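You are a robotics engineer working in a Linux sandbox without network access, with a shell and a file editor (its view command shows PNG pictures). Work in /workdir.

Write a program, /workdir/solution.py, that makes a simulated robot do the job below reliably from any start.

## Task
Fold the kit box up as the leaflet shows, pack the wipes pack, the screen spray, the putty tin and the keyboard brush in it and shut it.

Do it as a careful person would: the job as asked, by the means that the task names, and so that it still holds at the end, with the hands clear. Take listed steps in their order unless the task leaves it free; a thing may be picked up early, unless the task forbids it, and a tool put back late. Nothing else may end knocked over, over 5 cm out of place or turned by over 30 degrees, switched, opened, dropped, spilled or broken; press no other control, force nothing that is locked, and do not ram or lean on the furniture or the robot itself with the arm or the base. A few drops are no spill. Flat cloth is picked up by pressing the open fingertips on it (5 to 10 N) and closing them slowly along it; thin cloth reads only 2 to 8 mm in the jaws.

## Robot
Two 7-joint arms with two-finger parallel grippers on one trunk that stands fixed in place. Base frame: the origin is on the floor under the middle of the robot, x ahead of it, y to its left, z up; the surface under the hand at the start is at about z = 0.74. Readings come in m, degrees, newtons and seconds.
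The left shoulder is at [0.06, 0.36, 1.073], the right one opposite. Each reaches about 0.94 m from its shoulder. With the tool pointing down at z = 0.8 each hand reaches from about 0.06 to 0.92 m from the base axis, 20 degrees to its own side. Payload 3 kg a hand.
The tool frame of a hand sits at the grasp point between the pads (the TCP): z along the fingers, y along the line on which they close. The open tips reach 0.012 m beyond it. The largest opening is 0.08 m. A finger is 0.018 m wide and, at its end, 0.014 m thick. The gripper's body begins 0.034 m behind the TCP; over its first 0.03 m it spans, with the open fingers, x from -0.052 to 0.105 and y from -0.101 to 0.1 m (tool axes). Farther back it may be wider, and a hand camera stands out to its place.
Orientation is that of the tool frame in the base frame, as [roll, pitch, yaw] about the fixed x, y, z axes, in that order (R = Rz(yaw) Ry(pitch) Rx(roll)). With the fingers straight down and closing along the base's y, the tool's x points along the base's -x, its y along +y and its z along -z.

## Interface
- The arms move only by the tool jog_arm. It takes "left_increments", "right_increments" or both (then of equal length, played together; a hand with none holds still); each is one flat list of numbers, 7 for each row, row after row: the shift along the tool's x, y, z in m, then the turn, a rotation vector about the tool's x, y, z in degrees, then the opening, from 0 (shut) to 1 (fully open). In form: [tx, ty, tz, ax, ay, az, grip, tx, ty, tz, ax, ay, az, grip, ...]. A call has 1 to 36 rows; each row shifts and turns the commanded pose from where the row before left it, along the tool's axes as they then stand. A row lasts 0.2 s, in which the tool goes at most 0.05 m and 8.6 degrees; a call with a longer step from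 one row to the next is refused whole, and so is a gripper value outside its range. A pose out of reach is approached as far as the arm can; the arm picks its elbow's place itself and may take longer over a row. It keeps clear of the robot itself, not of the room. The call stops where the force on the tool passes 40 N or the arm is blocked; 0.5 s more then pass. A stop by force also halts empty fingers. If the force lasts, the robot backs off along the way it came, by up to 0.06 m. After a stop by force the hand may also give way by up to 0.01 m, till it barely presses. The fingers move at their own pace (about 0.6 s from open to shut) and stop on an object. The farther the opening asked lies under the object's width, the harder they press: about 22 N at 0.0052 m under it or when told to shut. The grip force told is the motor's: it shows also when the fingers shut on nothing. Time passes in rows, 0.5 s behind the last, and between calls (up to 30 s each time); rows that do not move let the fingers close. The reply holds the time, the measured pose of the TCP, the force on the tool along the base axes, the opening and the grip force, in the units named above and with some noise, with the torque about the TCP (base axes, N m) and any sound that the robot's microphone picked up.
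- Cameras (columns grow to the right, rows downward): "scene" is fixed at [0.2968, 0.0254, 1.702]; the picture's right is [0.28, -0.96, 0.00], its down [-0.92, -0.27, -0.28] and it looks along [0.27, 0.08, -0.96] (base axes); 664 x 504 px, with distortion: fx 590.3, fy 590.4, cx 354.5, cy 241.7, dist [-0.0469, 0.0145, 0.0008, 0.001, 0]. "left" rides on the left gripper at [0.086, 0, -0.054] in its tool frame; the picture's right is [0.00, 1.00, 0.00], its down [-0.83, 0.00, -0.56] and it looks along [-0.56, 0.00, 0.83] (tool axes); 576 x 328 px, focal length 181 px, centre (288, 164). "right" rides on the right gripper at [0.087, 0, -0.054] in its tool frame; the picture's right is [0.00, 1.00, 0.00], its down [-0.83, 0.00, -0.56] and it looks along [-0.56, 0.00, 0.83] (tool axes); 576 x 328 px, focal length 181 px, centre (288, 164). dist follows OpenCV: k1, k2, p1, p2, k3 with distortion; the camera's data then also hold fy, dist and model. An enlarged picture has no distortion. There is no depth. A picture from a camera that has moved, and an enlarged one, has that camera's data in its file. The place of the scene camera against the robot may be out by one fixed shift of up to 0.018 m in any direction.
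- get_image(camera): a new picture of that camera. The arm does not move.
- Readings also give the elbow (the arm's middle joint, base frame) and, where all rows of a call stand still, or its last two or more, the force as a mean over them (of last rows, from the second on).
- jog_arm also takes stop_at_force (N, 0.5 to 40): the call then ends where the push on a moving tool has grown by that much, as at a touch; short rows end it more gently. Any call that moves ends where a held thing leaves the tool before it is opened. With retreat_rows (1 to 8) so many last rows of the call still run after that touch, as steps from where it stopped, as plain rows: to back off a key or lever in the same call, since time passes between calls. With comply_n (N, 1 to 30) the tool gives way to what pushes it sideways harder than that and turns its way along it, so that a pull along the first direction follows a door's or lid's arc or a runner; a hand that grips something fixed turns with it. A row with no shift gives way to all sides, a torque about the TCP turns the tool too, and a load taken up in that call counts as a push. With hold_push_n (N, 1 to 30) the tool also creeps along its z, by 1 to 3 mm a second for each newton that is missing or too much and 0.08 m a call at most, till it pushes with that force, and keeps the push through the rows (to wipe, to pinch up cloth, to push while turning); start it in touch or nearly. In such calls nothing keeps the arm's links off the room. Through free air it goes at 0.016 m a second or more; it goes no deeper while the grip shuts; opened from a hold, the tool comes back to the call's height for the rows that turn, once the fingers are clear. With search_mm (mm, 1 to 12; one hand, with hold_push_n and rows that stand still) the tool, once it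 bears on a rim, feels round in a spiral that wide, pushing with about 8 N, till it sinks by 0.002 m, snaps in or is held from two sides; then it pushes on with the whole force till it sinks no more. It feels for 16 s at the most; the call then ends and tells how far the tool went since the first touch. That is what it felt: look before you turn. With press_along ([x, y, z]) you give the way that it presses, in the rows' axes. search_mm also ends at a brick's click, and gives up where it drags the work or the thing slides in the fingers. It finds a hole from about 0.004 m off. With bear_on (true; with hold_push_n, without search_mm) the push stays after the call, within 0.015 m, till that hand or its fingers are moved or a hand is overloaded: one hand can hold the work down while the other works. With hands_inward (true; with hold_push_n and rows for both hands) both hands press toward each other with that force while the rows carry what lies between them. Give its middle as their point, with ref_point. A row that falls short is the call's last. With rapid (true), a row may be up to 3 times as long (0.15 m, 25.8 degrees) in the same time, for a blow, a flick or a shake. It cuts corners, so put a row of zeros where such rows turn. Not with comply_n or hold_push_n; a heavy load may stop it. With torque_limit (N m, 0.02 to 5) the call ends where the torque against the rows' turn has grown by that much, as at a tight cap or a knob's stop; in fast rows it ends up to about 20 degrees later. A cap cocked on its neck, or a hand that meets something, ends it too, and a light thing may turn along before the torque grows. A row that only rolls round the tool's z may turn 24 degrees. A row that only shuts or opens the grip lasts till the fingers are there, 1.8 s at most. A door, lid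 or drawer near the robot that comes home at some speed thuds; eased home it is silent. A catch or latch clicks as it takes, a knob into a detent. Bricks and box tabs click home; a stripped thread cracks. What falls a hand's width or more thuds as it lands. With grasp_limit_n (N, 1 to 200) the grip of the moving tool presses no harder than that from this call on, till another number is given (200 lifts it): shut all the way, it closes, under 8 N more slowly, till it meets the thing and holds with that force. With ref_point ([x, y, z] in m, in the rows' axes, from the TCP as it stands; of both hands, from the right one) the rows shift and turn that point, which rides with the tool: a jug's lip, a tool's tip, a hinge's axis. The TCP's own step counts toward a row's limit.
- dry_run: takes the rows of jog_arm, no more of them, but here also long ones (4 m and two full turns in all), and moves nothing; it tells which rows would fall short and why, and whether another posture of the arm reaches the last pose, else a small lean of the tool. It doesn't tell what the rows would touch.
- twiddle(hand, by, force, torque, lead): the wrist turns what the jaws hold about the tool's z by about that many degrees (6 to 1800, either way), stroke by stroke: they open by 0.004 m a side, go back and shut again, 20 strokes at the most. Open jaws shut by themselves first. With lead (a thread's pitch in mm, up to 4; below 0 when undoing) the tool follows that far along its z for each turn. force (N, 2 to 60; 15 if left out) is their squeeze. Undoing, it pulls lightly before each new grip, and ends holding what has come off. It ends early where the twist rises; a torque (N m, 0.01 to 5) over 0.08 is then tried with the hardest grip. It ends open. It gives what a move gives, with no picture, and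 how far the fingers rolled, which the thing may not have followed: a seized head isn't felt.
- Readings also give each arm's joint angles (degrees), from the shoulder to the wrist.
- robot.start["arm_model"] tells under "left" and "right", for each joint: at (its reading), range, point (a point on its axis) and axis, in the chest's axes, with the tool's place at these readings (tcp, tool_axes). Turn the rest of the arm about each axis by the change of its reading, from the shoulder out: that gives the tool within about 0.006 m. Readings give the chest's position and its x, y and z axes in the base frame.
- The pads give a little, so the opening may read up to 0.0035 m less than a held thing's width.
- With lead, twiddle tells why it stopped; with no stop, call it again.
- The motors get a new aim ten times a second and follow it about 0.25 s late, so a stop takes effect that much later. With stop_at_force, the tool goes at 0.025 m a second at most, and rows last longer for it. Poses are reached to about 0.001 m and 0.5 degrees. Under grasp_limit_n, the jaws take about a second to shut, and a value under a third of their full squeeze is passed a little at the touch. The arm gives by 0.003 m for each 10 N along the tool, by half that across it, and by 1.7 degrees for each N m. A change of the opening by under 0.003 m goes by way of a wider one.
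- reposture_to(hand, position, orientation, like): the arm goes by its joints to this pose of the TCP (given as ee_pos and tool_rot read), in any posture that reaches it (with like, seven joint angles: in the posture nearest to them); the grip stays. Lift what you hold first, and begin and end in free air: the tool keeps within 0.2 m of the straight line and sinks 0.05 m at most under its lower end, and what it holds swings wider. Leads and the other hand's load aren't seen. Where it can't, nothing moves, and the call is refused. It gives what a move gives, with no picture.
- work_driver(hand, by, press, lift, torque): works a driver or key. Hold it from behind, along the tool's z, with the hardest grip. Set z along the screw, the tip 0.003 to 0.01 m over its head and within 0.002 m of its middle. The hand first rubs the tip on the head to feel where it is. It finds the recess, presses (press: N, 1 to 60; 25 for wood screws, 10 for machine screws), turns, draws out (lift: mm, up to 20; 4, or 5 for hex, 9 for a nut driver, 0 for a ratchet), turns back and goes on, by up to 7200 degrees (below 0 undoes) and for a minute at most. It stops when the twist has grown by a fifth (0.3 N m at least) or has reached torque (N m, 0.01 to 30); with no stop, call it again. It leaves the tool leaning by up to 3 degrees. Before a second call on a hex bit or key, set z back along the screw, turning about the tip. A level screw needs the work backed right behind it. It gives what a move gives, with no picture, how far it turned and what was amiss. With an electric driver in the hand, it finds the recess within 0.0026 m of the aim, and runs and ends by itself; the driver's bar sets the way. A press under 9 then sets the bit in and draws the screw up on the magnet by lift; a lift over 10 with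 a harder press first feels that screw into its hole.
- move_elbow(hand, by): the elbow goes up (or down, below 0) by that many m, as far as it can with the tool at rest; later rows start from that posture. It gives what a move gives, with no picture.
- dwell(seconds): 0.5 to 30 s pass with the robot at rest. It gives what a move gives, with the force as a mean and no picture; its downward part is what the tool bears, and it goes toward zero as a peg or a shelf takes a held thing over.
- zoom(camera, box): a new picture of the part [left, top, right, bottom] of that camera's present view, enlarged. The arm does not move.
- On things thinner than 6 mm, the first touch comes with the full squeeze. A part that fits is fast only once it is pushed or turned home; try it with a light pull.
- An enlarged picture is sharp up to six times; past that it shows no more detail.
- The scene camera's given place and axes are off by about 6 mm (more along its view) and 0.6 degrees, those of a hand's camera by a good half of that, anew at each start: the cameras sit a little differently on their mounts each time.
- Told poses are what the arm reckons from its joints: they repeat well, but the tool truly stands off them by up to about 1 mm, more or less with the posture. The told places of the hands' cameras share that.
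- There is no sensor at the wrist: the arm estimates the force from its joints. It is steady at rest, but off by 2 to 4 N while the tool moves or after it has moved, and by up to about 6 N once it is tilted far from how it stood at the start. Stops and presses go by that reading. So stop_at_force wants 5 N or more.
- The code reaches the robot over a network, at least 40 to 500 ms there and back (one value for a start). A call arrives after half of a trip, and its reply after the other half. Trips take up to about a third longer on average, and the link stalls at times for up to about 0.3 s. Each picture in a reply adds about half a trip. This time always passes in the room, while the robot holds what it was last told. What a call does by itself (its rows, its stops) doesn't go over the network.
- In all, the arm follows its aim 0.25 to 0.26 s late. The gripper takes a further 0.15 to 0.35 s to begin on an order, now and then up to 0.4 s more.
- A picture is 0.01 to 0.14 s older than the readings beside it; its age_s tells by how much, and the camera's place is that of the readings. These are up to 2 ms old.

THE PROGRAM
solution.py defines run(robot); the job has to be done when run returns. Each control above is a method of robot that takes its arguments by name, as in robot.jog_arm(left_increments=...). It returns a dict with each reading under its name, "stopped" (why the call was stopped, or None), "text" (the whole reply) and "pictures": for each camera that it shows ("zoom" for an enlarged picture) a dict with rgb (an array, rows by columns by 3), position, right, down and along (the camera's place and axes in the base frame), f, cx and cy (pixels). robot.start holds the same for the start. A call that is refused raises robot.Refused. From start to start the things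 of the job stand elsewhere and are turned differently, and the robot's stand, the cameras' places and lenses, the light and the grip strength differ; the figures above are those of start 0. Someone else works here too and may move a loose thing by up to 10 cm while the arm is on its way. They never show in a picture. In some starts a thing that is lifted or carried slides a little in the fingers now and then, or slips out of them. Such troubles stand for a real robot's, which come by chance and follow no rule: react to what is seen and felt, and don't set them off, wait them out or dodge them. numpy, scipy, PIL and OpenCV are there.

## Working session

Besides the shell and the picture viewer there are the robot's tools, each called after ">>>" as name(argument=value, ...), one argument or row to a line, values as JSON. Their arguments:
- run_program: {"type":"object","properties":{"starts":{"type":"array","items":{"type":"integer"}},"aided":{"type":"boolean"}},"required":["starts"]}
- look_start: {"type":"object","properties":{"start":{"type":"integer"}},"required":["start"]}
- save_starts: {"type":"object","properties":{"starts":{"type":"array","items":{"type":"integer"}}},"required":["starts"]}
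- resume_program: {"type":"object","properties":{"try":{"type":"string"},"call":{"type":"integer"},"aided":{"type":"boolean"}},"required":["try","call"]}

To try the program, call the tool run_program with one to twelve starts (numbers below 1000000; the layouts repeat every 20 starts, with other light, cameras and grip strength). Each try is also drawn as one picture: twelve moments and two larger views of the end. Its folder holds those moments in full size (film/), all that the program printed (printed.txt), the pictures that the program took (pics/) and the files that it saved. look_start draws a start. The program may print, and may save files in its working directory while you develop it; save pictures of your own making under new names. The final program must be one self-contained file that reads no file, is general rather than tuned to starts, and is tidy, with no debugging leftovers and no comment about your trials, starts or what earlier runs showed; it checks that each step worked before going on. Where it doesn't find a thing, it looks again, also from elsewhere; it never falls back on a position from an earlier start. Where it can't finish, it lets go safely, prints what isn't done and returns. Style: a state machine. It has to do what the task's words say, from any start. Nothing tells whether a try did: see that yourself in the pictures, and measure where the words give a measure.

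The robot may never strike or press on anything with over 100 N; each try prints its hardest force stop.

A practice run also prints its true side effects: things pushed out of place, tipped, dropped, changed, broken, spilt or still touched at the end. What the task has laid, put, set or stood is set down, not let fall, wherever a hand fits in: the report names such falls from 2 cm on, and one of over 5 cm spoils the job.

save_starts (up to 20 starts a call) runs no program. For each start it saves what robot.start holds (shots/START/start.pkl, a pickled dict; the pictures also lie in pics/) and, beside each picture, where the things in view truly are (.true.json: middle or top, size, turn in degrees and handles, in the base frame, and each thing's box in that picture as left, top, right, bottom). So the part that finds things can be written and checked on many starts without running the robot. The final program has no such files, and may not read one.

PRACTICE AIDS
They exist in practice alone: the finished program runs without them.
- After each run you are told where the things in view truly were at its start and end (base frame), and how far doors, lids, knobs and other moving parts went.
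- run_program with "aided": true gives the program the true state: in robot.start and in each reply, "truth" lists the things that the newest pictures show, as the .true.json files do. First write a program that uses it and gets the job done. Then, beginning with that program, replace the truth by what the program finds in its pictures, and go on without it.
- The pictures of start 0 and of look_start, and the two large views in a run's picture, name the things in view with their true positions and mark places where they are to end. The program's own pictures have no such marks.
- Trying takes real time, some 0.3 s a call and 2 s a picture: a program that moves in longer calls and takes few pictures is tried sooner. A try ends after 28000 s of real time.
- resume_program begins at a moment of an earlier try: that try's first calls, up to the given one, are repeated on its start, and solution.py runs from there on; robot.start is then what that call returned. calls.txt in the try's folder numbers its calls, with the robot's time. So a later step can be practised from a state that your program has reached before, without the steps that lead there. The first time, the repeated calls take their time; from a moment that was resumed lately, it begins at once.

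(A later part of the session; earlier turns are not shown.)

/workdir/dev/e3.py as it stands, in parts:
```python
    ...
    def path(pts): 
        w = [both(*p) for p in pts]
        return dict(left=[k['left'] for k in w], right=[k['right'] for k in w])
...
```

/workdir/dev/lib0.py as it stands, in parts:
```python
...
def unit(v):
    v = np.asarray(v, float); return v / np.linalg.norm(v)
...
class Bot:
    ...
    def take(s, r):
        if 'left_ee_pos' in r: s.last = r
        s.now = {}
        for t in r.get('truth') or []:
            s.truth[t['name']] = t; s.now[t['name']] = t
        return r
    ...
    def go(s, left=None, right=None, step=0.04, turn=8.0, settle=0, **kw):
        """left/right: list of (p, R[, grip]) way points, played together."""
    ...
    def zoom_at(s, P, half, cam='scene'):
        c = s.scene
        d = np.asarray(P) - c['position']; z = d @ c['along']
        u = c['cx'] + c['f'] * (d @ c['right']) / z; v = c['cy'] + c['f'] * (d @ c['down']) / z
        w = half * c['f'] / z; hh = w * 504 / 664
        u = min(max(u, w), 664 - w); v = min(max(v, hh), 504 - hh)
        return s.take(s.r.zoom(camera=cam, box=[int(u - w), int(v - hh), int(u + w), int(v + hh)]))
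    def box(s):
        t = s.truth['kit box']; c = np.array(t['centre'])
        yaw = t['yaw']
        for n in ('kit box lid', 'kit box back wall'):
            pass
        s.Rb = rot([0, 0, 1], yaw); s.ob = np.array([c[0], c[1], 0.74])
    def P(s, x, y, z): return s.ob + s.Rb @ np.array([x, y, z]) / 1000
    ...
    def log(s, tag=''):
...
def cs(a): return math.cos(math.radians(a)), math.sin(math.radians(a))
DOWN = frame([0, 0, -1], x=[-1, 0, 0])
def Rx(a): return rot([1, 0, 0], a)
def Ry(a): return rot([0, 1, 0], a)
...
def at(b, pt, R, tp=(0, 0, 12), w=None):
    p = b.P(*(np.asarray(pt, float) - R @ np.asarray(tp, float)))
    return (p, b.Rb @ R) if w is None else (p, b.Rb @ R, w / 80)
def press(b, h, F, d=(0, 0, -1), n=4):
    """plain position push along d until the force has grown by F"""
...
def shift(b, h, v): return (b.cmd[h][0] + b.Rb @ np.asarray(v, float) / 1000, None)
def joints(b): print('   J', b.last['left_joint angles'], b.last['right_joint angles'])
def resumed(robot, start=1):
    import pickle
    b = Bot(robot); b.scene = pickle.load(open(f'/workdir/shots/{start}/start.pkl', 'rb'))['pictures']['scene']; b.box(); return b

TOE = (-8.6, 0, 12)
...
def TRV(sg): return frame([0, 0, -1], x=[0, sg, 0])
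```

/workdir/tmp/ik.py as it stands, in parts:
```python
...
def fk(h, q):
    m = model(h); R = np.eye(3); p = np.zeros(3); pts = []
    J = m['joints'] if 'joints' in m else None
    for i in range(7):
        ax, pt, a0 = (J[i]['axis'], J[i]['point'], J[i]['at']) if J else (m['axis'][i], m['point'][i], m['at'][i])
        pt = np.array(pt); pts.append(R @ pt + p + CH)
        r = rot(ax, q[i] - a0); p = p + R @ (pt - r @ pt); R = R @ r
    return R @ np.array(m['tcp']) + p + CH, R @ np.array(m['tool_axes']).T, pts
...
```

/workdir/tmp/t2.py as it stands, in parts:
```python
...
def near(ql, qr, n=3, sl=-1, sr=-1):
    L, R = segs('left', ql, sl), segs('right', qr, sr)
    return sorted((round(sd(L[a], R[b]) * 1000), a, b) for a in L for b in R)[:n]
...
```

```bash
cd /workdir && for f in e2 e3 e4 e5 e17; do echo "=== $f"; cut -c1-230 dev/$f.py; done; head -c 2500 runs/004_start1/printed.txt
```

```text
=== e2
def run(robot):
    b = Bot(robot); b.scene = robot.start['pictures']['scene']; b.box()
    RH = b.F([0, math.sin(0.6), -math.cos(0.6)], x=[0, 1, 0])
    RH = b.F([0, math.sin(0.5), -math.cos(0.5)], x=[0, -1, 0])
    Y = 50
    def toe(x, z, beta):
        c, s_ = cs(beta)
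        R = b.F([s_, 0, -c], x=[1, 0, 0])
        return (b.P(-x, Y, z) - R @ [0.0088, 0, 0.012], R)
    b.go(right=[(b.P(0, -120, 200), RH, 1), (b.P(15, -68, 21), RH, 1)], left=[(b.P(-150, 150, 200), b.F([0, 0, -1], x=[0, 1, 0]), 0), (*toe(135, 100, 0), 0)], settle=2)
    r = b.go(left=toe(135, 3, 0)); print(r['left_joint angles'], r['right_joint angles'])
    b.zoom_at(b.P(-100, 20, 0), 0.08); b.log('ready')
    b.go(right=(b.P(15, -68, 5), RH), step=0.001, stop_at_force=5)
    b.go(right=[(None, None)] * 8, hold_push_n=27, bear_on=True, press_along=list(RH.T @ [0, 0, -1]))
    b.go(left=toe(135, -5, 0), step=0.001, stop_at_force=5)
    z = b.B(b.pose('left')[0])[2] - 12 + 0.2
    b.go(left=toe(130, z, 0), settle=2); b.log('up')
    ang = lambda: b.now['kit box left side']['now']
    pts = [toe(130, z, 0)] * 7
    for a, be in ((4, 8), (8, 16), (12, 24), (16, 26), (22, 26), (36, 26)):
        c, s_ = cs(a)
        pts.append(toe(130 - 49.5 * (1 - c), z + 49.5 * s_ * 0.9, be))
    b.go(left=pts, step=0.0015, turn=3, hold_push_n=13, press_along=[1, 0, 0]); b.log('pry')
    if ang() < 15: return
    b.go(left=toe(135, 14, 20), step=0.005, settle=2); b.log('back')
    if ang() < 15: return
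    def at(a, r=35):
        c, s_ = cs(a)
        return toe(-b.B(b.now['kit box']['centre'])[0] + 78.8 + r * c + 1.5 * s_, max(13, 1.5 + r * s_ - 1.5 * c), 20)
    for top in (90, 120, 150):
        for a in range(45, top + 1, 15):
            b.go(left=at(a), step=0.004, settle=2)
            if a > top - 16: b.log(f'arc {a}')
        b.go(left=[at(a) for a in range(top, 29, -15)] + [toe(135, 13, 20)], step=0.005, settle=2); b.log('back')
        b.take(robot.dwell(seconds=20)); b.log('dwell')
=== e3
def run(robot):
    b = Bot(robot); b.scene = robot.start['pictures']['scene']; b.box()
    b.zoom_at(b.P(0, 0, 0), 0.14)
    RL = b.F([0, 0, -1], x=[-1, 0, 0]); RR = b.F([0, 0, -1], x=[1, 0, 0])
    b.go(right=[(b.P(100, -150, 200), b.F([0, 0, -1], x=[0, -1, 0]), 0), (b.P(145, -10, 150), RR, 0)], left=[(b.P(-100, 200, 200), RL, 0), (b.P(-145, 10, 150), RL, 0)])
    r = b.go(left=(b.P(-143, 10, 15), RL), right=(b.P(143, -10, 15), RR), settle=2); b.log('ready'); print(r['left_joint angles'], r['right_joint angles'])
    b.zoom_at(b.P(0, 0, 0), 0.2)
    b.go(left=(b.P(-143, 10, 5), RL), step=0.001, stop_at_force=5)
    b.go(right=(b.P(143, -10, 5), RR), step=0.001, stop_at_force=5)
    zl = b.B(b.pose('left')[0])[2] + 0.3; zr = b.B(b.pose('right')[0])[2] + 0.3
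    def both(x, dz, beta=0):
        c, s_ = cs(beta)
        return dict(left=(b.P(-x, 10, zl + dz), b.F([s_, 0, -c], x=[-1, 0, 0])), right=(b.P(x, -10, zr + dz), b.F([-s_, 0, -c], x=[1, 0, 0])))
    def path(pts): 
        w = [both(*p) for p in pts]
        return dict(left=[k['left'] for k in w], right=[k['right'] for k in w])
    b.go(**both(139, 0), settle=2); b.log('near')
    b.go(**both(135, 0), step=0.001, settle=2); b.log('135')
    b.go(**both(133, 0), step=0.001, settle=2); b.log('133')
    for a in (5, 10, 15, 20, 30):
        c, s_ = cs(a)
        b.go(**both(133 - 49.5 * (1 - c), 49.5 * s_ * 0.9), step=0.002, settle=2); b.log(f'a{a}')
    if b.now['kit box right side']['now'] < 10: return
    for x, z, be in ((118, 26, 0), (108, 28, 5), (98, 28, 10), (92, 28, 15)):
        b.go(**both(x, z, be), step=0.003, settle=2); b.log(f'x{x}')
    b.zoom_at(b.P(0, 0, 0), 0.2)
    b.go(**both(140, 28, 15), step=0.003, settle=2); b.log('back')
    b.take(robot.dwell(seconds=10)); b.log('dwell')
=== e4
def run(robot):
    b = Bot(robot); b.Rb = rot([0, 0, 1], -6); b.ob = np.array([0.563, 0.041, 0.74])
    Y = 50
    def toe(x, z, beta):
        c, s_ = cs(beta)
        R = b.F([s_, 0, -c], x=[1, 0, 0])
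        return (b.P(-x, Y, z) - R @ [0.0088, 0, 0.012], R)
    b.log('start'); z = 0.3
    ang = lambda: b.now['kit box left side']['now']
    pts = [toe(130, z, 0)] * 10
    for a, be in ((4, 8), (8, 16), (12, 24), (16, 26), (22, 26), (27, 26)):
        c, s_ = cs(a)
        pts.append(toe(130 - 49.5 * (1 - c), z + 49.5 * s_ * 0.9, be))
    b.go(left=pts, step=0.001, turn=3, hold_push_n=16, press_along=[1, 0, 0], bear_on=True); b.log('pry')
    p = b.B(b.pose('left')[0])
    b.go(left=(b.P(*(p + [18, 0, 3])), None), step=0.006, settle=2); b.log('in')
    b.go(left=toe(135, 14, 20), step=0.005, settle=2); b.log('back')
    if ang() < 15: return
    def at(a, r=35):
        c, s_ = cs(a)
        return toe(-b.B(b.now['kit box']['centre'])[0] + 78.8 + r * c + 1.5 * s_, max(13, 1.5 + r * s_ - 1.5 * c), 20)
    for top in (90, 120, 150):
        for a in range(45, top + 1, 15):
            b.go(left=at(a), step=0.004, settle=2)
            if a > top - 16: b.log(f'arc {a}')
        b.go(left=[at(a) for a in range(top, 44, -15)] + [toe(135, 13, 20)], step=0.005, settle=2); b.log('back')
        b.take(robot.dwell(seconds=20)); b.log('dwell')
=== e5
def run(robot):
    b = Bot(robot); b.scene = robot.start['pictures']['scene']; b.box()
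    b.zoom_at(b.P(0, 0, 0), 0.14)
    c, s_ = cs(33)
    RH = b.F([0, -s_, -c], x=[0, 1, 0])
    for sg in (-1, 1):
        name = 'kit box left side' if sg < 0 else 'kit box right side'
        ang = lambda: b.now[name]['now']
        Y = -25; W = 40; E = W / 2 + 10
        def toe(x, z, beta=0, psi=0, lift=0):
            """x: distance of the leading toe from the middle, z: height of the lower toe"""
            R = rot([0, 0, 1], psi) @ rot([1, 0, 0], math.degrees(math.asin(lift / 2 / E))) @ rot([0, 1, 0], sg * beta) @ frame([0, 0, -1], x=[-1, 0, 0])
            T = np.array([R @ [8.6 * sg, e, 12] for e in (-E, E)])
            return (b.P(sg * (x - (sg * T[:, 0]).min()), Y, z - T[:, 2].min()), b.Rb @ R, W / 80)
        b.go(left=[(b.P(0, 120, 150), RH, 1), (b.P(-sg * 10, 35, 21), RH, 1)], right=[(b.P(sg * 100, -60, 150), None, W / 80), toe(140, 100)], settle=2)
        psi = 5 * sg
        b.go(left=(b.P(-sg * 10, 35, 5), RH), step=0.001, stop_at_force=5)
        b.go(left=[(None, None)] * 8, hold_push_n=20, bear_on=True, press_along=list(RH.T @ [0, 0, -1]))
        r = b.go(right=toe(133, 3, 0, psi)); print(r['left_joint angles'], r['right_joint angles'])
        b.take(robot.zoom(camera='right', box=[100, 0, 476, 214])); b.log('ready')
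        if name not in b.now: b.zoom_at(b.P(sg * 100, 0, 0), 0.08)
        b.go(right=toe(133, -5, 0, psi), step=0.001, stop_at_force=5)
        z0 = b.B(b.pose('right')[0])[2] - 12 + 0.1
        b.go(right=toe(131, z0, 0, psi), settle=2); f0 = b.Rb.T @ b.force('right'); b.log('up')
        dx = 7.0; dz = 0.0
        def step(tag, th, z, beta, psi, lift, F):
            nonlocal dx, dz
            x = 78.8 + 49.5 * cs(th)[0]
            if beta: x -= max(0, 49.5 * cs(th)[1] - z) * math.tan(math.radians(beta))
            want = toe(x, z0 + z, beta, psi, lift)
            b.go(right=toe(x - dx, z0 + z + dz, beta, psi, lift), step=0.002, turn=3, settle=2); b.log(tag)
            dz += 0.8 * (want[0][2] - b.pose('right')[0][2]) * 1000
            if F: dx += 0.5 * (F - sg * (b.Rb.T @ b.force('right') - f0)[0])
        step('press', 0, 0, 0, psi, 0, 9)
        step('press', 0, 0, 0, psi, 0, 9)
        step('lift', 7, 0, 0, psi, 6.5, 9)
        step('swap', 7, 0, 0, -psi, 6.5, 9)
        step('level', 7, 0, 0, -psi, 0, 9)
        step('square', 7, 0, 0, 0, 0, 9)
        step('a10', 10, 3, 10, 0, 0, 9)
        step('a15', 15, 6, 20, 0, 0, 9)
        step('a22', 22, 9, 22, 0, 0, 8)
        step('a35', 35, 14, 22, 0, 0, 0)
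        step('a45', 45, 18, 22, 0, 0, 0)
        b.go(right=toe(145, 15, 15), step=0.005, settle=2); b.log('back')
        b.go(right=toe(145, 100, 0), left=(b.P(-sg * 10, 35, 30), RH), settle=2); b.log('off')
=== e17

NEAR = DOWN; FAR = Rz(180) @ DOWN; TOE = (-8.6, 0, 12)
HAND = {-1: 'right', 1: 'left'}; ORI = {-1: NEAR, 1: FAR}
def toe(b, sg, x, y, z, lean=0, w=None): return at(b, (sg * x, y, z), Ry(sg * lean) @ ORI[sg], TOE, w)
def tip(b, sg, x, y, z, w=None): return at(b, (sg * x, y, z), ORI[sg], w=w)
def run(robot):
    b = Bot(robot); b.scene = robot.start['pictures']['scene']; b.box()
    b.zoom_at(b.P(0, 100, 0), 0.16)
    Y = 50
    b.go(left=[at(b, (150, 120, 150), Rz(-90 * k) @ DOWN, w=40) for k in (0, 1, 2)], right=[tip(b, -1, 130, 0, 150, 80)], turn=20, rapid=True); joints(b)
    b.go(left=[toe(b, 1, 134, Y, 4)], right=[tip(b, -1, 95, 150, 5)], settle=2)
    press(b, 'left', 4); z0 = b.B(b.pose('left')[0])[2] - 12 + 0.2
    b.go(left=toe(b, 1, 132, Y, z0), step=0.002, settle=1)
    press(b, 'right', 26); b.box(); b.log('pinned'); joints(b)
    def arc(a, pre=7): return toe(b, 1, -78.8 + (207 - pre) * cs(a)[0], Y, z0 + (207 - pre) * cs(a)[1], min(a, 30) / 3)
    b.go(left=arc(0, 6), step=0.002, settle=1); b.log('a0')
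    b.go(left=[arc(a) for a in (3, 6, 10, 15, 20)], step=0.02, settle=1); b.log('a20')
    b.go(left=[arc(a) for a in (25, 30, 35, 40, 45, 50, 55)], step=0.02, settle=1); b.log('a55')
    b.take(robot.dwell(seconds=2))
    b.go(left=[arc(a, 4) for a in (45, 35, 25)] + [arc(15, -10)], step=0.02, settle=1); b.log('a15')
    b.go(right=[shift(b, 'right', (0, 0, 9)), shift(b, 'right', (-2, 0, 25))], step=0.004, settle=1); b.log('off'); b.box()
    th = 20
    ex, ez = 157.6 + 49.5 * cs(th)[0], 49.5 * cs(th)[1]; L = math.hypot(ex, ez); a0 = math.degrees(math.atan2(ez, ex))
    b.go(left=[tip(b, 1, 95, 150, 60, 80), tip(b, 1, 95, 150, 5)], right=[toe(b, -1, 140, Y, 50, w=40), toe(b, -1, 134, Y, 4)], settle=2)
    press(b, 'left', 26); b.box(); b.log('pinned')
    def arc2(a, pre=5): return toe(b, -1, -78.8 + (L - pre) * cs(a + a0)[0], Y, 4 - ez + (L - pre) * cs(a + a0)[1])
    b.go(right=arc2(0), step=0.002, settle=1); b.log('push')
    b.go(right=[arc2(a) for a in (3, 6, 10, 15, 20)], step=0.02, settle=1); b.log('a20')
    b.go(right=[arc2(a, 8) for a in (25, 30, 35, 40, 45, 50)], step=0.02, settle=1); b.log('a50'); joints(b)
    b.take(robot.dwell(seconds=2))
    b.go(right=[arc2(a, 4) for a in (45, 35, 25)] + [arc2(15, -12)], step=0.02, settle=1); b.log('a15')
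    b.go(left=[shift(b, 'left', (0, 0, 9)), shift(b, 'left', (2, 0, 25))], step=0.004, settle=1); b.log('off')
ready t=5 | L [-0.1 74.7 40.5] F[ 1.5 -1.1  0. ] w0 | R [150.4 -70.2  39.5] F[ 0.7 -0.2  0.7] w0 |  box[0. 0. 1.] yaw-6 tilt0
 t=5 | L [-0.1 74.7 40.5] F[ 1.5 -1.1  0. ] w0 | R [150.4 -70.2  39.5] F[ 0.7 -0.2  0.7] w0 |  box[0. 0. 1.] yaw-6 tilt0
   ! ["stopped in row 6 (left hand): the force on the tool changed by as much as was asked; the commanded pose now lies on the row's line, as far along as the tool got"]
L touch t=7 | L [ 0.4 74.9 17.6] F[1.6 1.1 1.5] w0 | R [150.3 -70.1  39.8] F[0.3 0.1 1.1] w0 |  box[1.  0.1 1. ] yaw-6 tilt0
L bear t=10 | L [ 0.8 73.6 17.5] F[-1.2  2.7 11.3] w0 | R [150.1 -70.1  39.9] F[0.1 0.3 1. ] w0 |  box[1.  0.1 1. ] yaw-6 tilt0
   ! ["stopped in row 7 (right hand): the force on the tool changed by as much as was asked; the commanded pose now lies on the row's line, as far along as the tool got"]
R touch t=12 | L [ 0.9 73.6 17.4] F[-1.4  2.7 11.5] w0 | R [149.6 -70.7  12. ] F[-1.6 -0.2  1.5] w0 |  box[1.  0.1 1. ] yaw-6 tilt0
R up t=13 | L [ 0.9 73.5 17.4] F[-1.5  2.5 11.7] w0 | R [150.2 -69.7  12.3] F[-1.5  0.5  1.1] w0 |  box[1.  0.1 1. ] yaw-6 tilt0
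R in 140 t=15 | L [ 1.  73.5 17.4] F[-1.8  2.4 11.6] w0 | R [140.7 -69.7  12.8] F[0.2 0.  1.1] w0 |  box[1.  0.1 1. ] yaw-6 tilt0
R in 138 t=16 | L [ 1.  73.4 17.4] F[-1.4  2.6 11.7] w0 | R [138.3 -69.5  12.9] F[0.6 0.4 0.7] w0 |  box[ 1.1 -0.9  1. ] yaw-6 tilt0
R in 137 t=18 | L [ 1.  73.4 17.4] F[-1.4  2.9 11.7] w0 | R [137.7 -69.8  13.1] F[ 2.3 -0.1  0.6] w0 |  box[ 1.1 -0.9  1. ] yaw-6 tilt0
R in 136 t=19 | L [ 1.  73.1 17.4] F[-2.4  3.4 11.3] w0 | R [137.1 -70.2  13.2] F[ 3.4 -0.6  0.4] w0 |  box[ 1.1 -0.9  1. ] yaw-6 tilt0
R in 135 t=21 | L [ 1.2 73.2 17.2] F[-2.6  2.9 11.4] w0 | R [136.8 -69.4  12.9] F[ 3.5 -0.2  0.3] w0 |  box[ 1.1 -0.9  1. ] yaw-6 tilt0
arc 5 t=23 | L [ 1.1 72.7 17.2] F[-2.6  1.9 11.6] w0 | R [135.5 -69.3  17.3] F[-0.   1.  -0.1] w0 | lbe=1 rbe=0 rs=1 box[ 0.1 -1.   1. ] yaw-7 tilt0
arc 10 t=24 | L [ 1.1 72.7 17.2] F[-2.5  1.8 11.5] w0 | R [135.  -69.9  21.2] F[0.8 0.5 0.3] w0 | lbe=1 rbe=0 rs=1 box[ 0.1 -1.   1. ] yaw-7 tilt0
arc 20 t=26 | L [ 1.2 72.7 17.2] F[-2.2  1.9 11.6] w0 | R [132.8 -70.   29.5] F[ 0.7 -0.7  0.8] w0 | lbe=1 rbe=0 rs=1 box[ 0.1 -1.   1. ] yaw-7 tilt0
arc 30 t=28 | L [ 1.2 72.7 17.2] F[-1.2  1.1 11.1] w0 | R [128.8 -69.9  36.7] F[ 1.5 -0.8  0.5] w0 | lbe=1 rbe=0 rs=1 box[ 0.1 -1.   1. ] yaw-7 tilt0
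arc 45 t=30 | L [ 1.2 72.7 17.2] F[-2.5  0.7 13.4] w0 | R [121.5 -70.   46.5] F[ 0.  -0.2  1.1] w0 | lbe=1 rbe=0 rs=1 box[ 0.1 -1. 
```

```bash
cd /workdir && tail -3 runs/036_start1/calls.txt | cut -c1-200; cat > dev/e20.py <<'EOF'

def edge(hx, L, th, lam, pre, zmin=5.5):
    """toe (outward, height) for a panel at angle th"""
    c, s = cs(th)
    if th < 90 - lam:
        ex, ez = hx + L * c + 1.5 * s, 1.5 + L * s - 1.5 * c
        z = max(zmin, ez - 8); x = ex - (ez - z) * math.tan(math.radians(lam))
    else:
        r = L - 8; x, z = hx + r * c + 1.5 * s, 1.5 + r * s - 1.5 * c
    return x - pre, z
def run(robot):
    b = resumed(robot)
    b.zoom_at(b.P(0, 200, 0), 0.15); b.box()
    b.go(right=[at(b, (0, -40, 100), DOWN, w=60), at(b, (0, 150, 100), TRV(-1)), at(b, (0, 150, 5), TRV(-1))], left=[at(b, (0, 320, 100), TRV(1), w=80)], settle=1)
    press(b, 'right', 28); b.box(); b.log('held'); joints(b)
    for sg in (-1, 1):
        R = Ry(sg * 12) @ Rx(-15) @ TRV(1)
        def f(th, pre):
            x, z = edge(74.5, 38.2, th, 12, pre, 6.5)
            return at(b, (sg * x, 255, z), R, (0, sg * 40, 12), 80)
        b.go(left=[at(b, (sg * 120, 255, 50), R, (0, sg * 40, 12), 80), f(15, -5)], settle=1); joints(b)
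        b.go(left=[f(15, 2), f(22, 5), f(30, 6), f(45, 6), f(60, 6), f(75, 6), f(90, 5)], step=0.006, settle=1); b.log('90')
        def push(F):
            b.go(left=[f(80, 0), f(100, 4), f(120, 4), f(133, 3)], step=0.008, settle=1); b.log('133')
            if F: press(b, 'left', F, b.Rb @ np.array([-sg * 0.55, 0, -0.83])); b.log('pressed')
        def rel(): b.go(left=[f(120, 0), f(100, 0), f(80, -3), f(70, -8)], step=0.012, settle=1); b.log('rel')
        if sg < 0:
            push(0); rel()
            push(10); rel()
            push(10); b.take(robot.dwell(seconds=10)); b.log('10s'); rel()
            push(22); rel()
        else:
            push(22); b.take(robot.dwell(seconds=3)); rel()
        b.go(left=at(b, (sg * 100, 255, 60), R, (0, sg * 40, 12), 80))
    R = Rx(-15) @ TRV(1)
    def f(th, pre):
        y, z = edge(291, 40, th, 15, pre)
        return at(b, (0, y, z), R, TOE, 40)
    b.go(left=[at(b, (0, 340, 60), R, TOE, 40), f(18, -5)], settle=1)
    b.go(left=[f(18, 2), f(25, 5), f(35, 6), f(45, 6), f(60, 6), f(75, 6), f(90, 5)], step=0.006, settle=1); b.log('90')
    b.go(left=[f(100, 4), f(120, 4), f(133, 3)], step=0.008, settle=1); b.log('133')
    press(b, 'left', 22, b.Rb @ np.array([0, -0.55, -0.83])); b.log('pressed'); b.take(robot.dwell(seconds=3))
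    b.go(left=[f(120, 0), f(100, 0), f(80, -3), f(70, -8)], step=0.012, settle=1); b.log('rel')
    b.go(left=at(b, (0, 330, 80), R, TOE, 40), right=shift(b, 'right', (0, 0, 80)), step=0.02, settle=1); b.log('free')
EOF
cat dev/lib0.py dev/e20.py > solution.py
```

```text
126 311.0 s jog_arm
127 313.3 s jog_arm
128 316.0 s jog_arm
```

>>> resume_program(
  try="036_start1",
  call=128,
  aided=true,
)

```text
start 1: the program ran to its end; ended at 335 s after 10 calls; force stops 0; side effects: kit box lid is still touched; picture: runs/037_start1/film.png
truly, at the start (base frame, m): kit box middle [0.563, 0.041, 0.741], turned -6.0 degrees; wipes pack middle [0.794, 0.116, 0.75], turned 81.0 degrees; kit box inside top [0.563, 0.043, 0.743], turned -6.0 degrees; screen spray middle [0.781, 0.29, 0.75], turned 24.0 degrees; putty tin middle [0.743, -0.104, 0.75], turned -140.0 degrees; keyboard brush middle [0.803, -0.006, 0.749], turned -148.0 degrees; kit box inner wall middle [0.546, -0.122, 0.741], turned to 0.0 degrees (shut 90.0, open 0.0); kit box wall top middle [0.549, -0.095, 0.741], turned to -0.0 degrees (shut 90.0, open 0.0); kit box front wall middle [0.552, -0.067, 0.741], turned to -0.0 degrees (shut 90.0, open 0.0); kit box left front ear middle [0.449, -0.057, 0.741], turned to -0.0 degrees (shut 90.0, open 0.0); kit box lid middle [0.586, 0.252, 0.741], turned to 0.0 degrees (shut 90.0, open 0.0); kit box lid flap middle [0.596, 0.351, 0.741], turned to 0.0 degrees (shut 90.0, open 0.0); kit box right front ear middle [0.655, -0.079, 0.741], turned to -0.0 degrees (shut 90.0, open 0.0); kit box right lid wing middle [0.679, 0.246, 0.741], turned to 0.0 degrees (shut 90.0, open 0.0); kit box left lid wing middle [0.493, 0.265, 0.741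], turned to 0.0 degrees (shut 90.0, open 0.0); kit box back wall middle [0.575, 0.149, 0.741], turned to -0.0 degrees (shut 90.0, open 0.0)
truly, at the end (base frame, m): kit box middle [0.565, 0.037, 0.741], turned -7.0 degrees; wipes pack middle [0.794, 0.116, 0.75], turned 81.0 degrees; kit box inside top [0.565, 0.038, 0.743], turned -7.0 degrees; screen spray middle [0.781, 0.29, 0.75], turned 24.0 degrees; putty tin middle [0.743, -0.104, 0.75], turned -140.0 degrees; keyboard brush middle [0.803, -0.006, 0.749], turned -148.0 degrees; kit box back wall middle [0.577, 0.145, 0.741], turned to -0.0 degrees (shut 90.0, open 0.0); kit box lid middle [0.589, 0.248, 0.741], turned to 0.0 degrees (shut 90.0, open 0.0); kit box left lid wing middle [0.497, 0.261, 0.746], turned to 14.8 degrees (shut 90.0, open 0.0); kit box lid flap middle [0.6, 0.345, 0.748], turned to 17.8 degrees (shut 90.0, open 0.0); kit box left back ear middle [0.522, 0.129, 0.766], turned to 77.3 degrees (shut 90.0, open 0.0); kit box right back ear middle [0.626, 0.116, 0.766], turned to 79.9 degrees (shut 90.0, open 0.0); kit box right lid wing middle [0.682, 0.24, 0.746], turned to 14.1 degrees (shut 90.0, open 0.0); kit box left side middle [0.486, 0.046, 0.766], turned to 89.0 degrees (shut 90.0, open 0.0); kit box right side middle [0.643, 0.028, 0.766], turned to 89.1 degrees (shut 90.0, open 0.0); kit box inner wall middle [0.556, -0.04, 0.767], turned to 93.1 degrees (shut 90.0, open 0.0)
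truly, parts that move: kit box inner wall turns from 90 (shut) to 0 (open) degrees: 0 at the start, 0 to 93.6 on the way, 93.1 at the end; kit box wall top turns from 90 (shut) to 0 (open) degrees: -0 at the start, -0 to 87.9 on the way, 86 at the end; kit box front wall turns from 90 (shut) to 0 (open) degrees: -0 at the start, -0 to 90.5 on the way, 89.4 at the end; kit box left front ear turns from 90 (shut) to 0 (open) degrees: -0 at the start, -0 to 90.5 on the way, 89.6 at the end; kit box lid turns from 90 (shut) to 0 (open) degrees: 0 at the start, -2.3 to 3.1 on the way, 0 at the end; kit box lid flap turns from 90 (shut) to 0 (open) degrees: 0 at the start, 0 to 44.7 on the way, 17.8 at the end; kit box right front ear turns from 90 (shut) to 0 (open) degrees: -0 at the start, -0 to -0 on the way, -0 at the end; kit box right lid wing turns from 90 (shut) to 0 (open) degrees: 0 at the start, -0.1 to 33.9 on the way, 14.1 at the end
held t=330 | L [ -2.2 317.4 112.3] F[ 0.1 -1.6  1. ] w80 | R [ -0.5 149.8  14.8] F[-4.2 -8.2 28.1] w60 | iw=93 lbe=77 llw=15 ls=89 flap=18 rbe=80 rlw=14 rs=89 box[0. 0. 2.] yaw-6 tilt0
   J [9.8, 19.0, -8.8, 130.2, 6.1, 31.4, -99.8] [35.4, 64.0, 16.4, 67.3, -18.7, 50.6, -29.2]
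   ! ['the left forearm leant on something, up to 28 N', 'stopped in row 6 (right hand): the arm was blocked (forearm on the other arm); the commanded pose is now the measured one']
   J [-16.5, 25.4, 26.7, 142.9, 64.1, 4.3, -154.0] [35.4, 64.1, 16.4, 67.0, -18.8, 51.0, -29.3]
   ! ['the left forearm leant on something, up to 19 N', 'stopped in row 1 (left hand): the arm was blocked (forearm on the other arm); the commanded pose is now the measured one']
90 t=333 | L [-79.1 260.2  31.8] F[ 0.3 -1.5  0.6] w80 | R [  0.7 149.5  15.1] F[ 0.1 -0.9  1. ] w60 | iw=93 lbe=77 llw=15 ls=89 flap=18 rbe=80 rlw=14 rs=89 box[ 0.1 -1.   1. ] yaw-6 tilt0
   ! ['left hand out of reach, approached as far as the arm can: row 6 (row 6: the arm would meet the other arm; short by 0.005 m and 0.0 degrees)', 'the left forearm leant on something, up to 8 N']
   J [-9.7, 23.9, 18.9, 139.3, 53.3, 9.3, -142.9] [35.3, 64.0, 16.4, 67.2, -18.7, 50.9, -29.3]
SHORT t=335 | L [-41.8 258.3  51.4] F[-0.2  0.1 -1.1] w80 | R [  0.7 149.4  15.1] F[ 0.7 -0.6  1.6] w60 | iw=93 lbe=77 llw=15 ls=89 flap=18 rbe=80 rlw=14 rs=89 box[ 1.1 -0.9  1. ] yaw-7 tilt0
```

```bash
cd /workdir && cut -c1-250 runs/037_start1/printed.txt | sed -e 's/fw=.. iw=.. //' -e 's/lfe=.. //' | head -60
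```

```text
held t=330 | L [ -2.2 317.4 112.3] F[ 0.1 -1.6  1. ] w80 | R [ -0.5 149.8  14.8] F[-4.2 -8.2 28.1] w60 | iw=93 lbe=77 llw=15 ls=89 flap=18 rbe=80 rlw=14 rs=89 box[0. 0. 2.] yaw-6 tilt0
   J [9.8, 19.0, -8.8, 130.2, 6.1, 31.4, -99.8] [35.4, 64.0, 16.4, 67.3, -18.7, 50.6, -29.2]
   ! ['the left forearm leant on something, up to 28 N', 'stopped in row 6 (right hand): the arm was blocked (forearm on the other arm); the commanded pose is now the measured one']
   J [-16.5, 25.4, 26.7, 142.9, 64.1, 4.3, -154.0] [35.4, 64.1, 16.4, 67.0, -18.8, 51.0, -29.3]
   ! ['the left forearm leant on something, up to 19 N', 'stopped in row 1 (left hand): the arm was blocked (forearm on the other arm); the commanded pose is now the measured one']
90 t=333 | L [-79.1 260.2  31.8] F[ 0.3 -1.5  0.6] w80 | R [  0.7 149.5  15.1] F[ 0.1 -0.9  1. ] w60 | iw=93 lbe=77 llw=15 ls=89 flap=18 rbe=80 rlw=14 rs=89 box[ 0.1 -1.   1. ] yaw-6 tilt0
   ! ['left hand out of reach, approached as far as the arm can: row 6 (row 6: the arm would meet the other arm; short by 0.005 m and 0.0 degrees)', 'the left forearm leant on something, up to 8 N']
   J [-9.7, 23.9, 18.9, 139.3, 53.3, 9.3, -142.9] [35.3, 64.0, 16.4, 67.2, -18.7, 50.9, -29.3]
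SHORT t=335 | L [-41.8 258.3  51.4] F[-0.2  0.1 -1.1] w80 | R [  0.7 149.4  15.1] F[ 0.7 -0.6  1.6] w60 | iw=93 lbe=77 llw=15 ls=89 flap=18 rbe=80 rlw=14 rs=89 box[ 1.1 -0.9  1. ] yaw-7 tilt0
```

```bash
cd /workdir && cat tmp/ik.py; python3 - <<'EOF'
import sys; sys.path.insert(0,'tmp')
from t2 import *
print(near([-16.5, 25.4, 26.7, 142.9, 64.1, 4.3, -154.0],[35.4, 64.1, 16.4, 67.0, -18.8, 51.0, -29.3],5))
print(near([-9.7, 23.9, 18.9, 139.3, 53.3, 9.3, -142.9],[35.3, 64.0, 16.4, 67.2, -18.7, 50.9, -29.3],5))
print(near([9.8, 19.0, -8.8, 130.2, 6.1, 31.4, -99.8],[35.4, 64.0, 16.4, 67.3, -18.7, 50.6, -29.2],5))
import pickle
m=pickle.load(open('shots/1/start.pkl','rb'))['arm_model']
print(m)
EOF
```

```text
import pickle, sys, numpy as np, math
sys.path.insert(0, '/workdir/dev')
from lib0 import *
from scipy.optimize import least_squares
st = pickle.load(open('/workdir/shots/0/start.pkl', 'rb'))
CH = np.array(st['chest position'])
def model(h): return st['arm_model'][h]
def fk(h, q):
    m = model(h); R = np.eye(3); p = np.zeros(3); pts = []
    J = m['joints'] if 'joints' in m else None
    for i in range(7):
        ax, pt, a0 = (J[i]['axis'], J[i]['point'], J[i]['at']) if J else (m['axis'][i], m['point'][i], m['at'][i])
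        pt = np.array(pt); pts.append(R @ pt + p + CH)
        r = rot(ax, q[i] - a0); p = p + R @ (pt - r @ pt); R = R @ r
    return R @ np.array(m['tcp']) + p + CH, R @ np.array(m['tool_axes']).T, pts
if __name__ == '__main__':
    print(model('left')); print(fk('left', st['left_joint angles'])[:2], st['left_ee_pos'])

def ik(h, p, R, q0=None, pull=0.0005):
    m = model(h); lo, hi = np.array(m['range']).T
    q0 = np.array(m['at']) if q0 is None else np.array(q0)
    def res(q):
        pp, RR, _ = fk(h, q)
        return np.r_[(pp - p) * 1000, np.degrees(Rot.from_matrix(R.T @ RR).as_rotvec()) * 2, pull * 20 * (q - q0) * [0, 0, 1, 0, 0.3, 0, 0]]
    s = least_squares(res, np.clip(q0, lo + 3.1, hi - 3.1), bounds=(lo + 3, hi - 3), max_nfev=60)
    return s.x, np.linalg.norm(s.fun[:6])
[(14, 'j6', 'flange'), (20, 'j6', 'wrist'), (20, 'strut', 'flange'), (27, 'strut', 'wrist'), (35, 'j6', 'j6')]
[(4, 'j6', 'flange'), (11, 'strut', 'flange'), (15, 'j6', 'wrist'), (23, 'strut', 'wrist'), (34, 'j6', 'j6')]
[(29, 'j6', 'flange'), (37, 'strut', 'flange'), (47, 'j6', 'wrist'), (56, 'strut', 'wrist'), (68, 'cam', 'flange')]
{'left': {'at': [4.76, -0.28, 2.24, 123.78, 0.01, 56.49, 7.04], 'range': [[-164.0, 164.0], [-99.0, 99.0], [-164.0, 164.0], [6.0, 174.0], [-164.0, 164.0], [-33.0, 179.0], [-209.0, 119.0]], 'point': [[0.06, 0.36, 0.0], [0.06, 0.36, 0.0], [0.0585, 0.3601, 0.316], [0.1404, 0.3501, 0.3164], [0.5034, 0.3056, 0.1732], [0.5034, 0.3056, 0.1732], [0.5907, 0.2948, 0.0662]], 'axis': [[0.0, 0.0, -1.0], [0.083, 0.9966, 0.0], [0.0048, -0.0004, -1.0], [0.1218, 0.9926, 0.0002], [-0.8276, 0.1015, 0.552], [0.1217, 0.9926, 0.0001], [0.0, -0.0001, 1.0]], 'slides': [False, False, False, False, False, False, False], 'tcp': [0.5907, 0.2949, -0.0338], 'tool_axes': [[-1.0, -0.0008, 0.0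], [-0.0008, 1.0, 0.0001], [0.0, 0.0001, -1.0]]}, 'right': {'at': [17.86, 0.15, 7.05, 127.05, -0.05, 52.83, 24.93], 'range': [[-164.0, 164.0], [-99.0, 99.0], [-164.0, 164.0], [6.0, 174.0], [-164.0, 164.0], [-33.0, 179.0], [-209.0, 119.0]], 'point': [[0.06, -0.36, 0.0], [0.06, -0.36, 0.0], [0.0608, -0.3597, 0.316], [0.1356, -0.325, 0.3158], [0.4583, -0.1751, 0.1493], [0.4583, -0.1751, 0.1493], [0.538, -0.1381, 0.0423]], 'axis': [[0.0, 0.0, 1.0], [-0.3067, 0.9518, 0.0], [0.0025, 0.0008, 1.0], [-0.4212, 0.907, 0.0003], [0.7224, 0.3356, -0.6046], [-0.4216, 0.9068, -0.0004], [-0.0003, -0.0006, -1.0]], 'slides': [False, False, False, False, False, False, False], 'tcp': [0.538, -0.1381, -0.0577], 'tool_axes': [[-1.0, -0.0002, 0.0003], [-0.0002, 1.0, -0.0006], [-0.0003, -0.0006, -1.0]]}}
```

View /workdir/runs/037_start1/film.png

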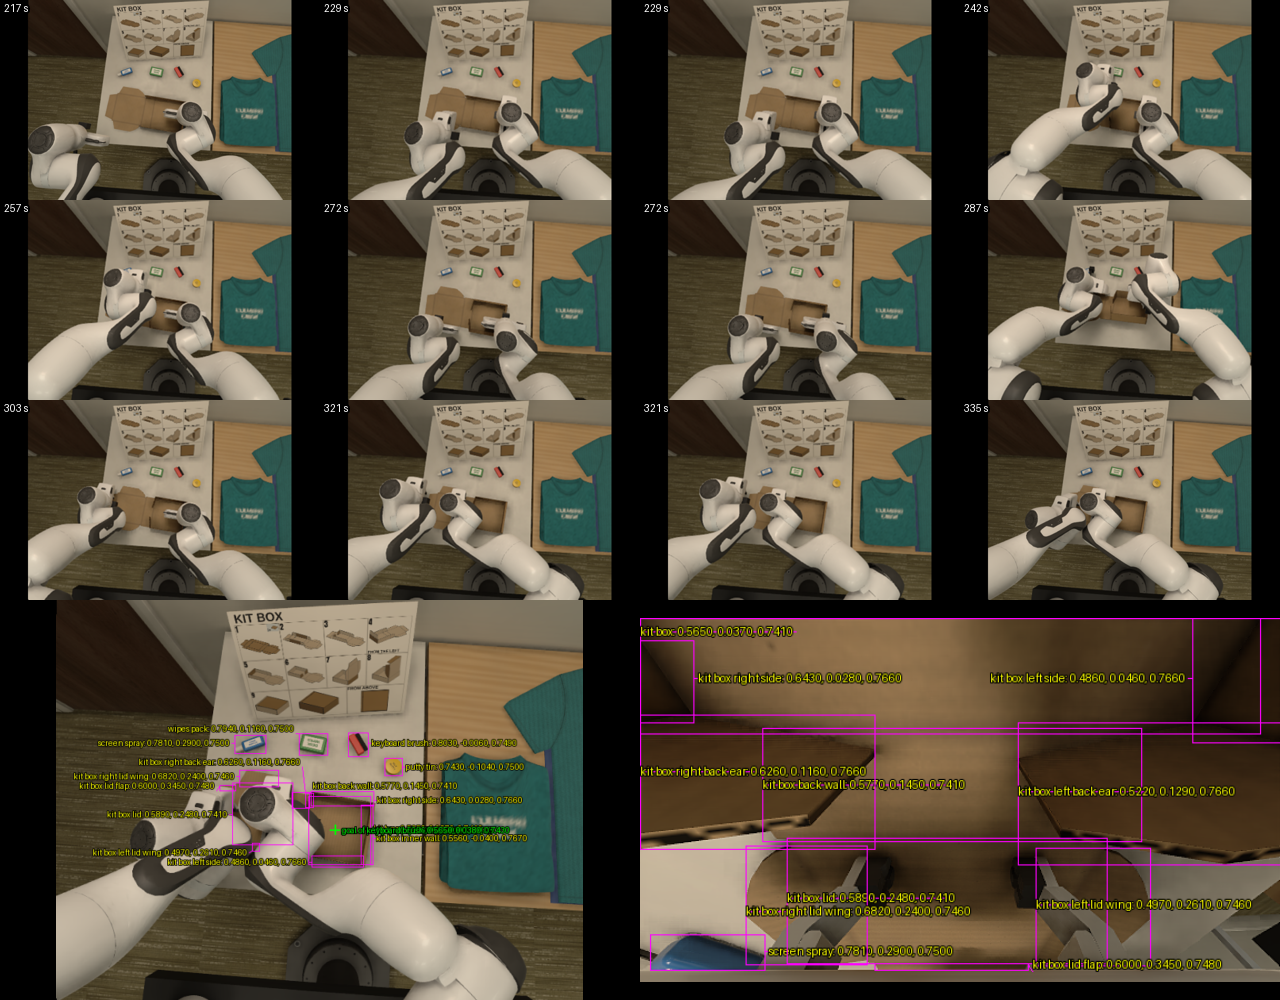

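```bash
cd /workdir && cat > tmp/t4.py <<'EOF'
import sys, re, glob; sys.path.insert(0, 'tmp')
from t2 import *
D = {'left': [], 'right': []}
for f in sorted(glob.glob('runs/*/printed.txt')):
    for l in open(f):
        m = re.findall(r'\[(-?[\d.]+(?:, -?[\d.]+){6})\]', l)
        if len(m) == 2:
            for h, s in zip(D, m):
                q = [float(v) for v in s.split(',')]
                if not any(np.abs(np.array(q) - p).max() < 2 for p, _ in D[h]): D[h].append((np.array(q), f[5:8]))
for h in D:
    print(h, len(D[h]))
    for q, f in D[h]:
        p, R, P = fk(h, q); S, E, W = P[0], P[3], P[4]
        u = unit(W - S); e = E - S; e = unit(e - u * (e @ u)); up = unit(np.array([0, 0, 1]) - u * u[2]); side = np.cross(up, u)
        sw = math.degrees(math.atan2(e @ side, e @ up)) * (1 if h == 'left' else -1)
        print(f, q, 'tcp', p * 1000, 'z', R[:, 2] * 10, 'swivel out %.0f' % sw)
EOF
python3 tmp/t4.py
```

```text
left 29
009 [ 27.  27.   9. 140. -17.  14.  46.] tcp [422.  67. 755.] z [ -0.   0. -10.] swivel out 4
010 [  28.   24.    4.  146.   -9.   10. -146.] tcp [427. 121. 755.] z [ -0.   0. -10.] swivel out 2
011 [  29.   25.    4.  145.  -10.   10. -144.] tcp [425. 105. 756.] z [  0.  -0. -10.] swivel out 2
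016 [   6.   40.   19.  117.   53.   25. -124.] tcp [576.  74. 757.] z [-1. -5. -8.] swivel out 13
016 [   6.   38.   21.  120.   55.   23. -126.] tcp [558.  79. 758.] z [-1. -5. -8.] swivel out 13
017 [ 18.  13.  16. 132.  -6.  35.  33.] tcp [492.  63. 891.] z [ -0.  -0. -10.] swivel out 4
018 [ 26.  10.   8. 136. -13.  26.  39.] tcp [503.  62. 908.] z [  2.  -0. -10.] swivel out 1
019 [ 26.  30.   8. 133. -14.  17.  38.] tcp [473.  68. 755.] z [  0.  -0. -10.] swivel out 4
020 [ 36.  25.  -1. 138. -28.   9.  56.] tcp [462.  54. 783.] z [  2.  -0. -10.] swivel out -0
022 [ 11.  43.   9. 107. -12.  31.  22.] tcp [646. 140. 755.] z [  0.  -0. -10.] swivel out 6
023 [ 61.  32. -28. 137. -38.  -5.  71.] tcp [489.  51. 780.] z [ 4. -0. -9.] swivel out -15
023 [ 14.  34.   8. 124. -12.  22.  26.] tcp [566. 143. 755.] z [  0.  -0. -10.] swivel out 5
032 [ 49.  44. -39.  89.  32.  58. 119.] tcp [725. 145. 901.] z [  0.  -0. -10.] swivel out -26
032 [ 57.  40. -54.  81.  33.  76. 119.] tcp [ 724.  144. 1049.] z [  0.  -0. -10.] swivel out -33
032 [ 43.  62. -52.  73.  49.  67. 106.] tcp [791. 232. 869.] z [ -0.   0. -10.] swivel out -44
033 [ -11.   43.   36.   89.  -29.   57. -152.] tcp [725. 144. 902.] z [  0.   0. -10.] swivel out 24
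033 [ -22.   77.   68.   82.  -74.   71. -131.] tcp [708.  75. 802.] z [  0.   0. -10.] swivel out 66
033 [ -38.   77.   66.   98.  -80.   64. -131.] tcp [674. 178. 754.] z [  0.   0. -10.] swivel out 65
034 [ 15.  25.   4. 144.  -9.  11.  22.] tcp [480. 200. 755.] z [  0.  -0. -10.] swivel out 2
034 [ -12.   51.   30.  100.  -38.   40. -148.] tcp [683. 176. 755.] z [  0.  -0. -10.] swivel out 24
035 [ 26.  25.  10. 146. -23.  10.  75.] tcp [391.  82. 755.] z [  0.   0. -10.] swivel out 4
035 [ -12.   43.   32.  118.  -44.   32. -111.] tcp [585. 141. 755.] z [  0.   0. -10.] swivel out 22
035 [  2.  27.  16. 142. -33.  14. -24.] tcp [470. 174. 755.] z [  0.  -0. -10.] swivel out 8
036 [ 32.  26. -14. 144.  32.  12. -18.] tcp [490. 264. 755.] z [  0.  -0. -10.] swivel out -6
036 [   2.   43.    8.  106.  -11.   31. -168.] tcp [684. 245. 755.] z [  0.  -0. -10.] swivel out 6
036 [   9.   33.   -6.  127.   10.   20. -102.] tcp [596. 346. 754.] z [  0.   0. -10.] swivel out -4
037 [  10.   19.   -9.  130.    6.   31. -100.] tcp [595. 354. 851.] z [ -0.  -0. -10.] swivel out -3
037 [ -16.   25.   27.  143.   64.    4. -154.] tcp [512. 304. 773.] z [ 2. -3. -9.] swivel out 11
037 [ -10.   24.   19.  139.   53.    9. -143.] tcp [549. 300. 791.] z [ 2. -3. -9.] swivel out 8
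right 29
009 [  15.   64.   22.   70.  -26.   51. -132.] tcp [704.  16. 755.] z [  0.  -0. -10.] swivel out 20
010 [  14.   41.   19.  115.   53.   15. -107.] tcp [581. -31. 761.] z [ 0.  5. -9.] swivel out 12
016 [ 38.  32.   8. 128. -12.  20.  67.] tcp [416.  31. 756.] z [ -0.  -0. -10.] swivel out 4
016 [ 11.  63.  25.  73. -30.  50.  44.] tcp [703.   1. 755.] z [  0.   0. -10.] swivel out 23
017 [26. 70.  9. 51.  4. 75. 35.] tcp [663.  45. 760.] z [-3.  0. -9.] swivel out 8
018 [27. 71.  8. 49.  3. 75. 35.] tcp [668.  45. 757.] z [-3.  0. -9.] swivel out 8
019 [29. 44.  7. 80.  2. 64. 40.] tcp [633.  49. 890.] z [ -2.   0. -10.] swivel out 5
020 [31. 53.  2. 80.  5. 55. 36.] tcp [639.  34. 784.] z [ -2.   0. -10.] swivel out 2
022 [  5.  50.  22.  97.  -6.  29. -60.] tcp [680. -49. 773.] z [  0.   3. -10.] swivel out 17
022 [  7.  39.  22. 119.  -3.  16. -57.] tcp [573. -37. 774.] z [  0.   3. -10.] swivel out 14
023 [  10.   62.   33.   73.  -17.   69. -133.] tcp [614.  39. 783.] z [-4.  0. -9.] swivel out 29
023 [ 11.  40.  19. 114.   1.  20. -59.] tcp [594. -28. 776.] z [  0.   3. -10.] swivel out 13
023 [ 15.  33.  20. 130.   5.  10. -57.] tcp [502. -19. 778.] z [  0.   3. -10.] swivel out 11
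032 [ 32.  16.  16. 126.  -7.  39.  59.] tcp [434.  54. 902.] z [  0.  -0. -10.] swivel out 4
032 [ 36.  28.  13. 120. -12.  33.  63.] tcp [442.  78. 829.] z [  0.  -0. -10.] swivel out 6
032 [ 25.   2.  13. 124.  -1.  54.  45.] tcp [ 483.  -26. 1019.] z [  0.  -0. -10.] swivel out 0
033 [ 41.  46.  11. 100. -14.  36.  66.] tcp [467. 150. 757.] z [ -0.  -0. -10.] swivel out 8
033 [ 35.  30.  13. 111. -10.  40.  60.] tcp [480. 101. 855.] z [  0.   0. -10.] swivel out 6
034 [29. 67.  6. 60. -6. 53. 41.] tcp [706.  56. 752.] z [  0.  -0. -10.] swivel out 5
034 [ 44.  37.   6. 119.  -9.  25.  64.] tcp [425.  86. 755.] z [ -0.  -0. -10.] swivel out 4
034 [ 39.  28.   8. 115.  -6.  37.  58.] tcp [477.  81. 849.] z [ -0.  -0. -10.] swivel out 4
035 [ 25.  56.   9.  82. -11.  43.  20.] tcp [663.  24. 752.] z [  0.   0. -10.] swivel out 7
035 [ 32.  25.   7. 145. -15.  11.  36.] tcp [393. -65. 756.] z [  0.   0. -10.] swivel out 3
035 [ 23.  14.  14. 128.  -5.  38.  23.] tcp [497. -33. 905.] z [  0.   0. -10.] swivel out 3
035 [ 17.  16.  29. 143. -19.  24. -45.] tcp [368.  -9. 832.] z [  0.  -0. -10.] swivel out 8
036 [ 99.  44. -57. 141. -13.  -7.  78.] tcp [499. -40. 823.] z [ 6. -1. -8.] swivel out -37
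036 [18. 54.  8. 74. 12. 87. 27.] tcp [604. -51. 821.] z [-6.  1. -8.] swivel out 7
036 [ 51.  44.  -6.  60. -17. 103.  52.] tcp [ 563.   69. 1014.] z [-1. -6. -8.] swivel out -4
037 [ 35.  64.  16.  67. -19.  51. -29.] tcp [580. 187. 755.] z [  0.   0. -10.] swivel out 15
```

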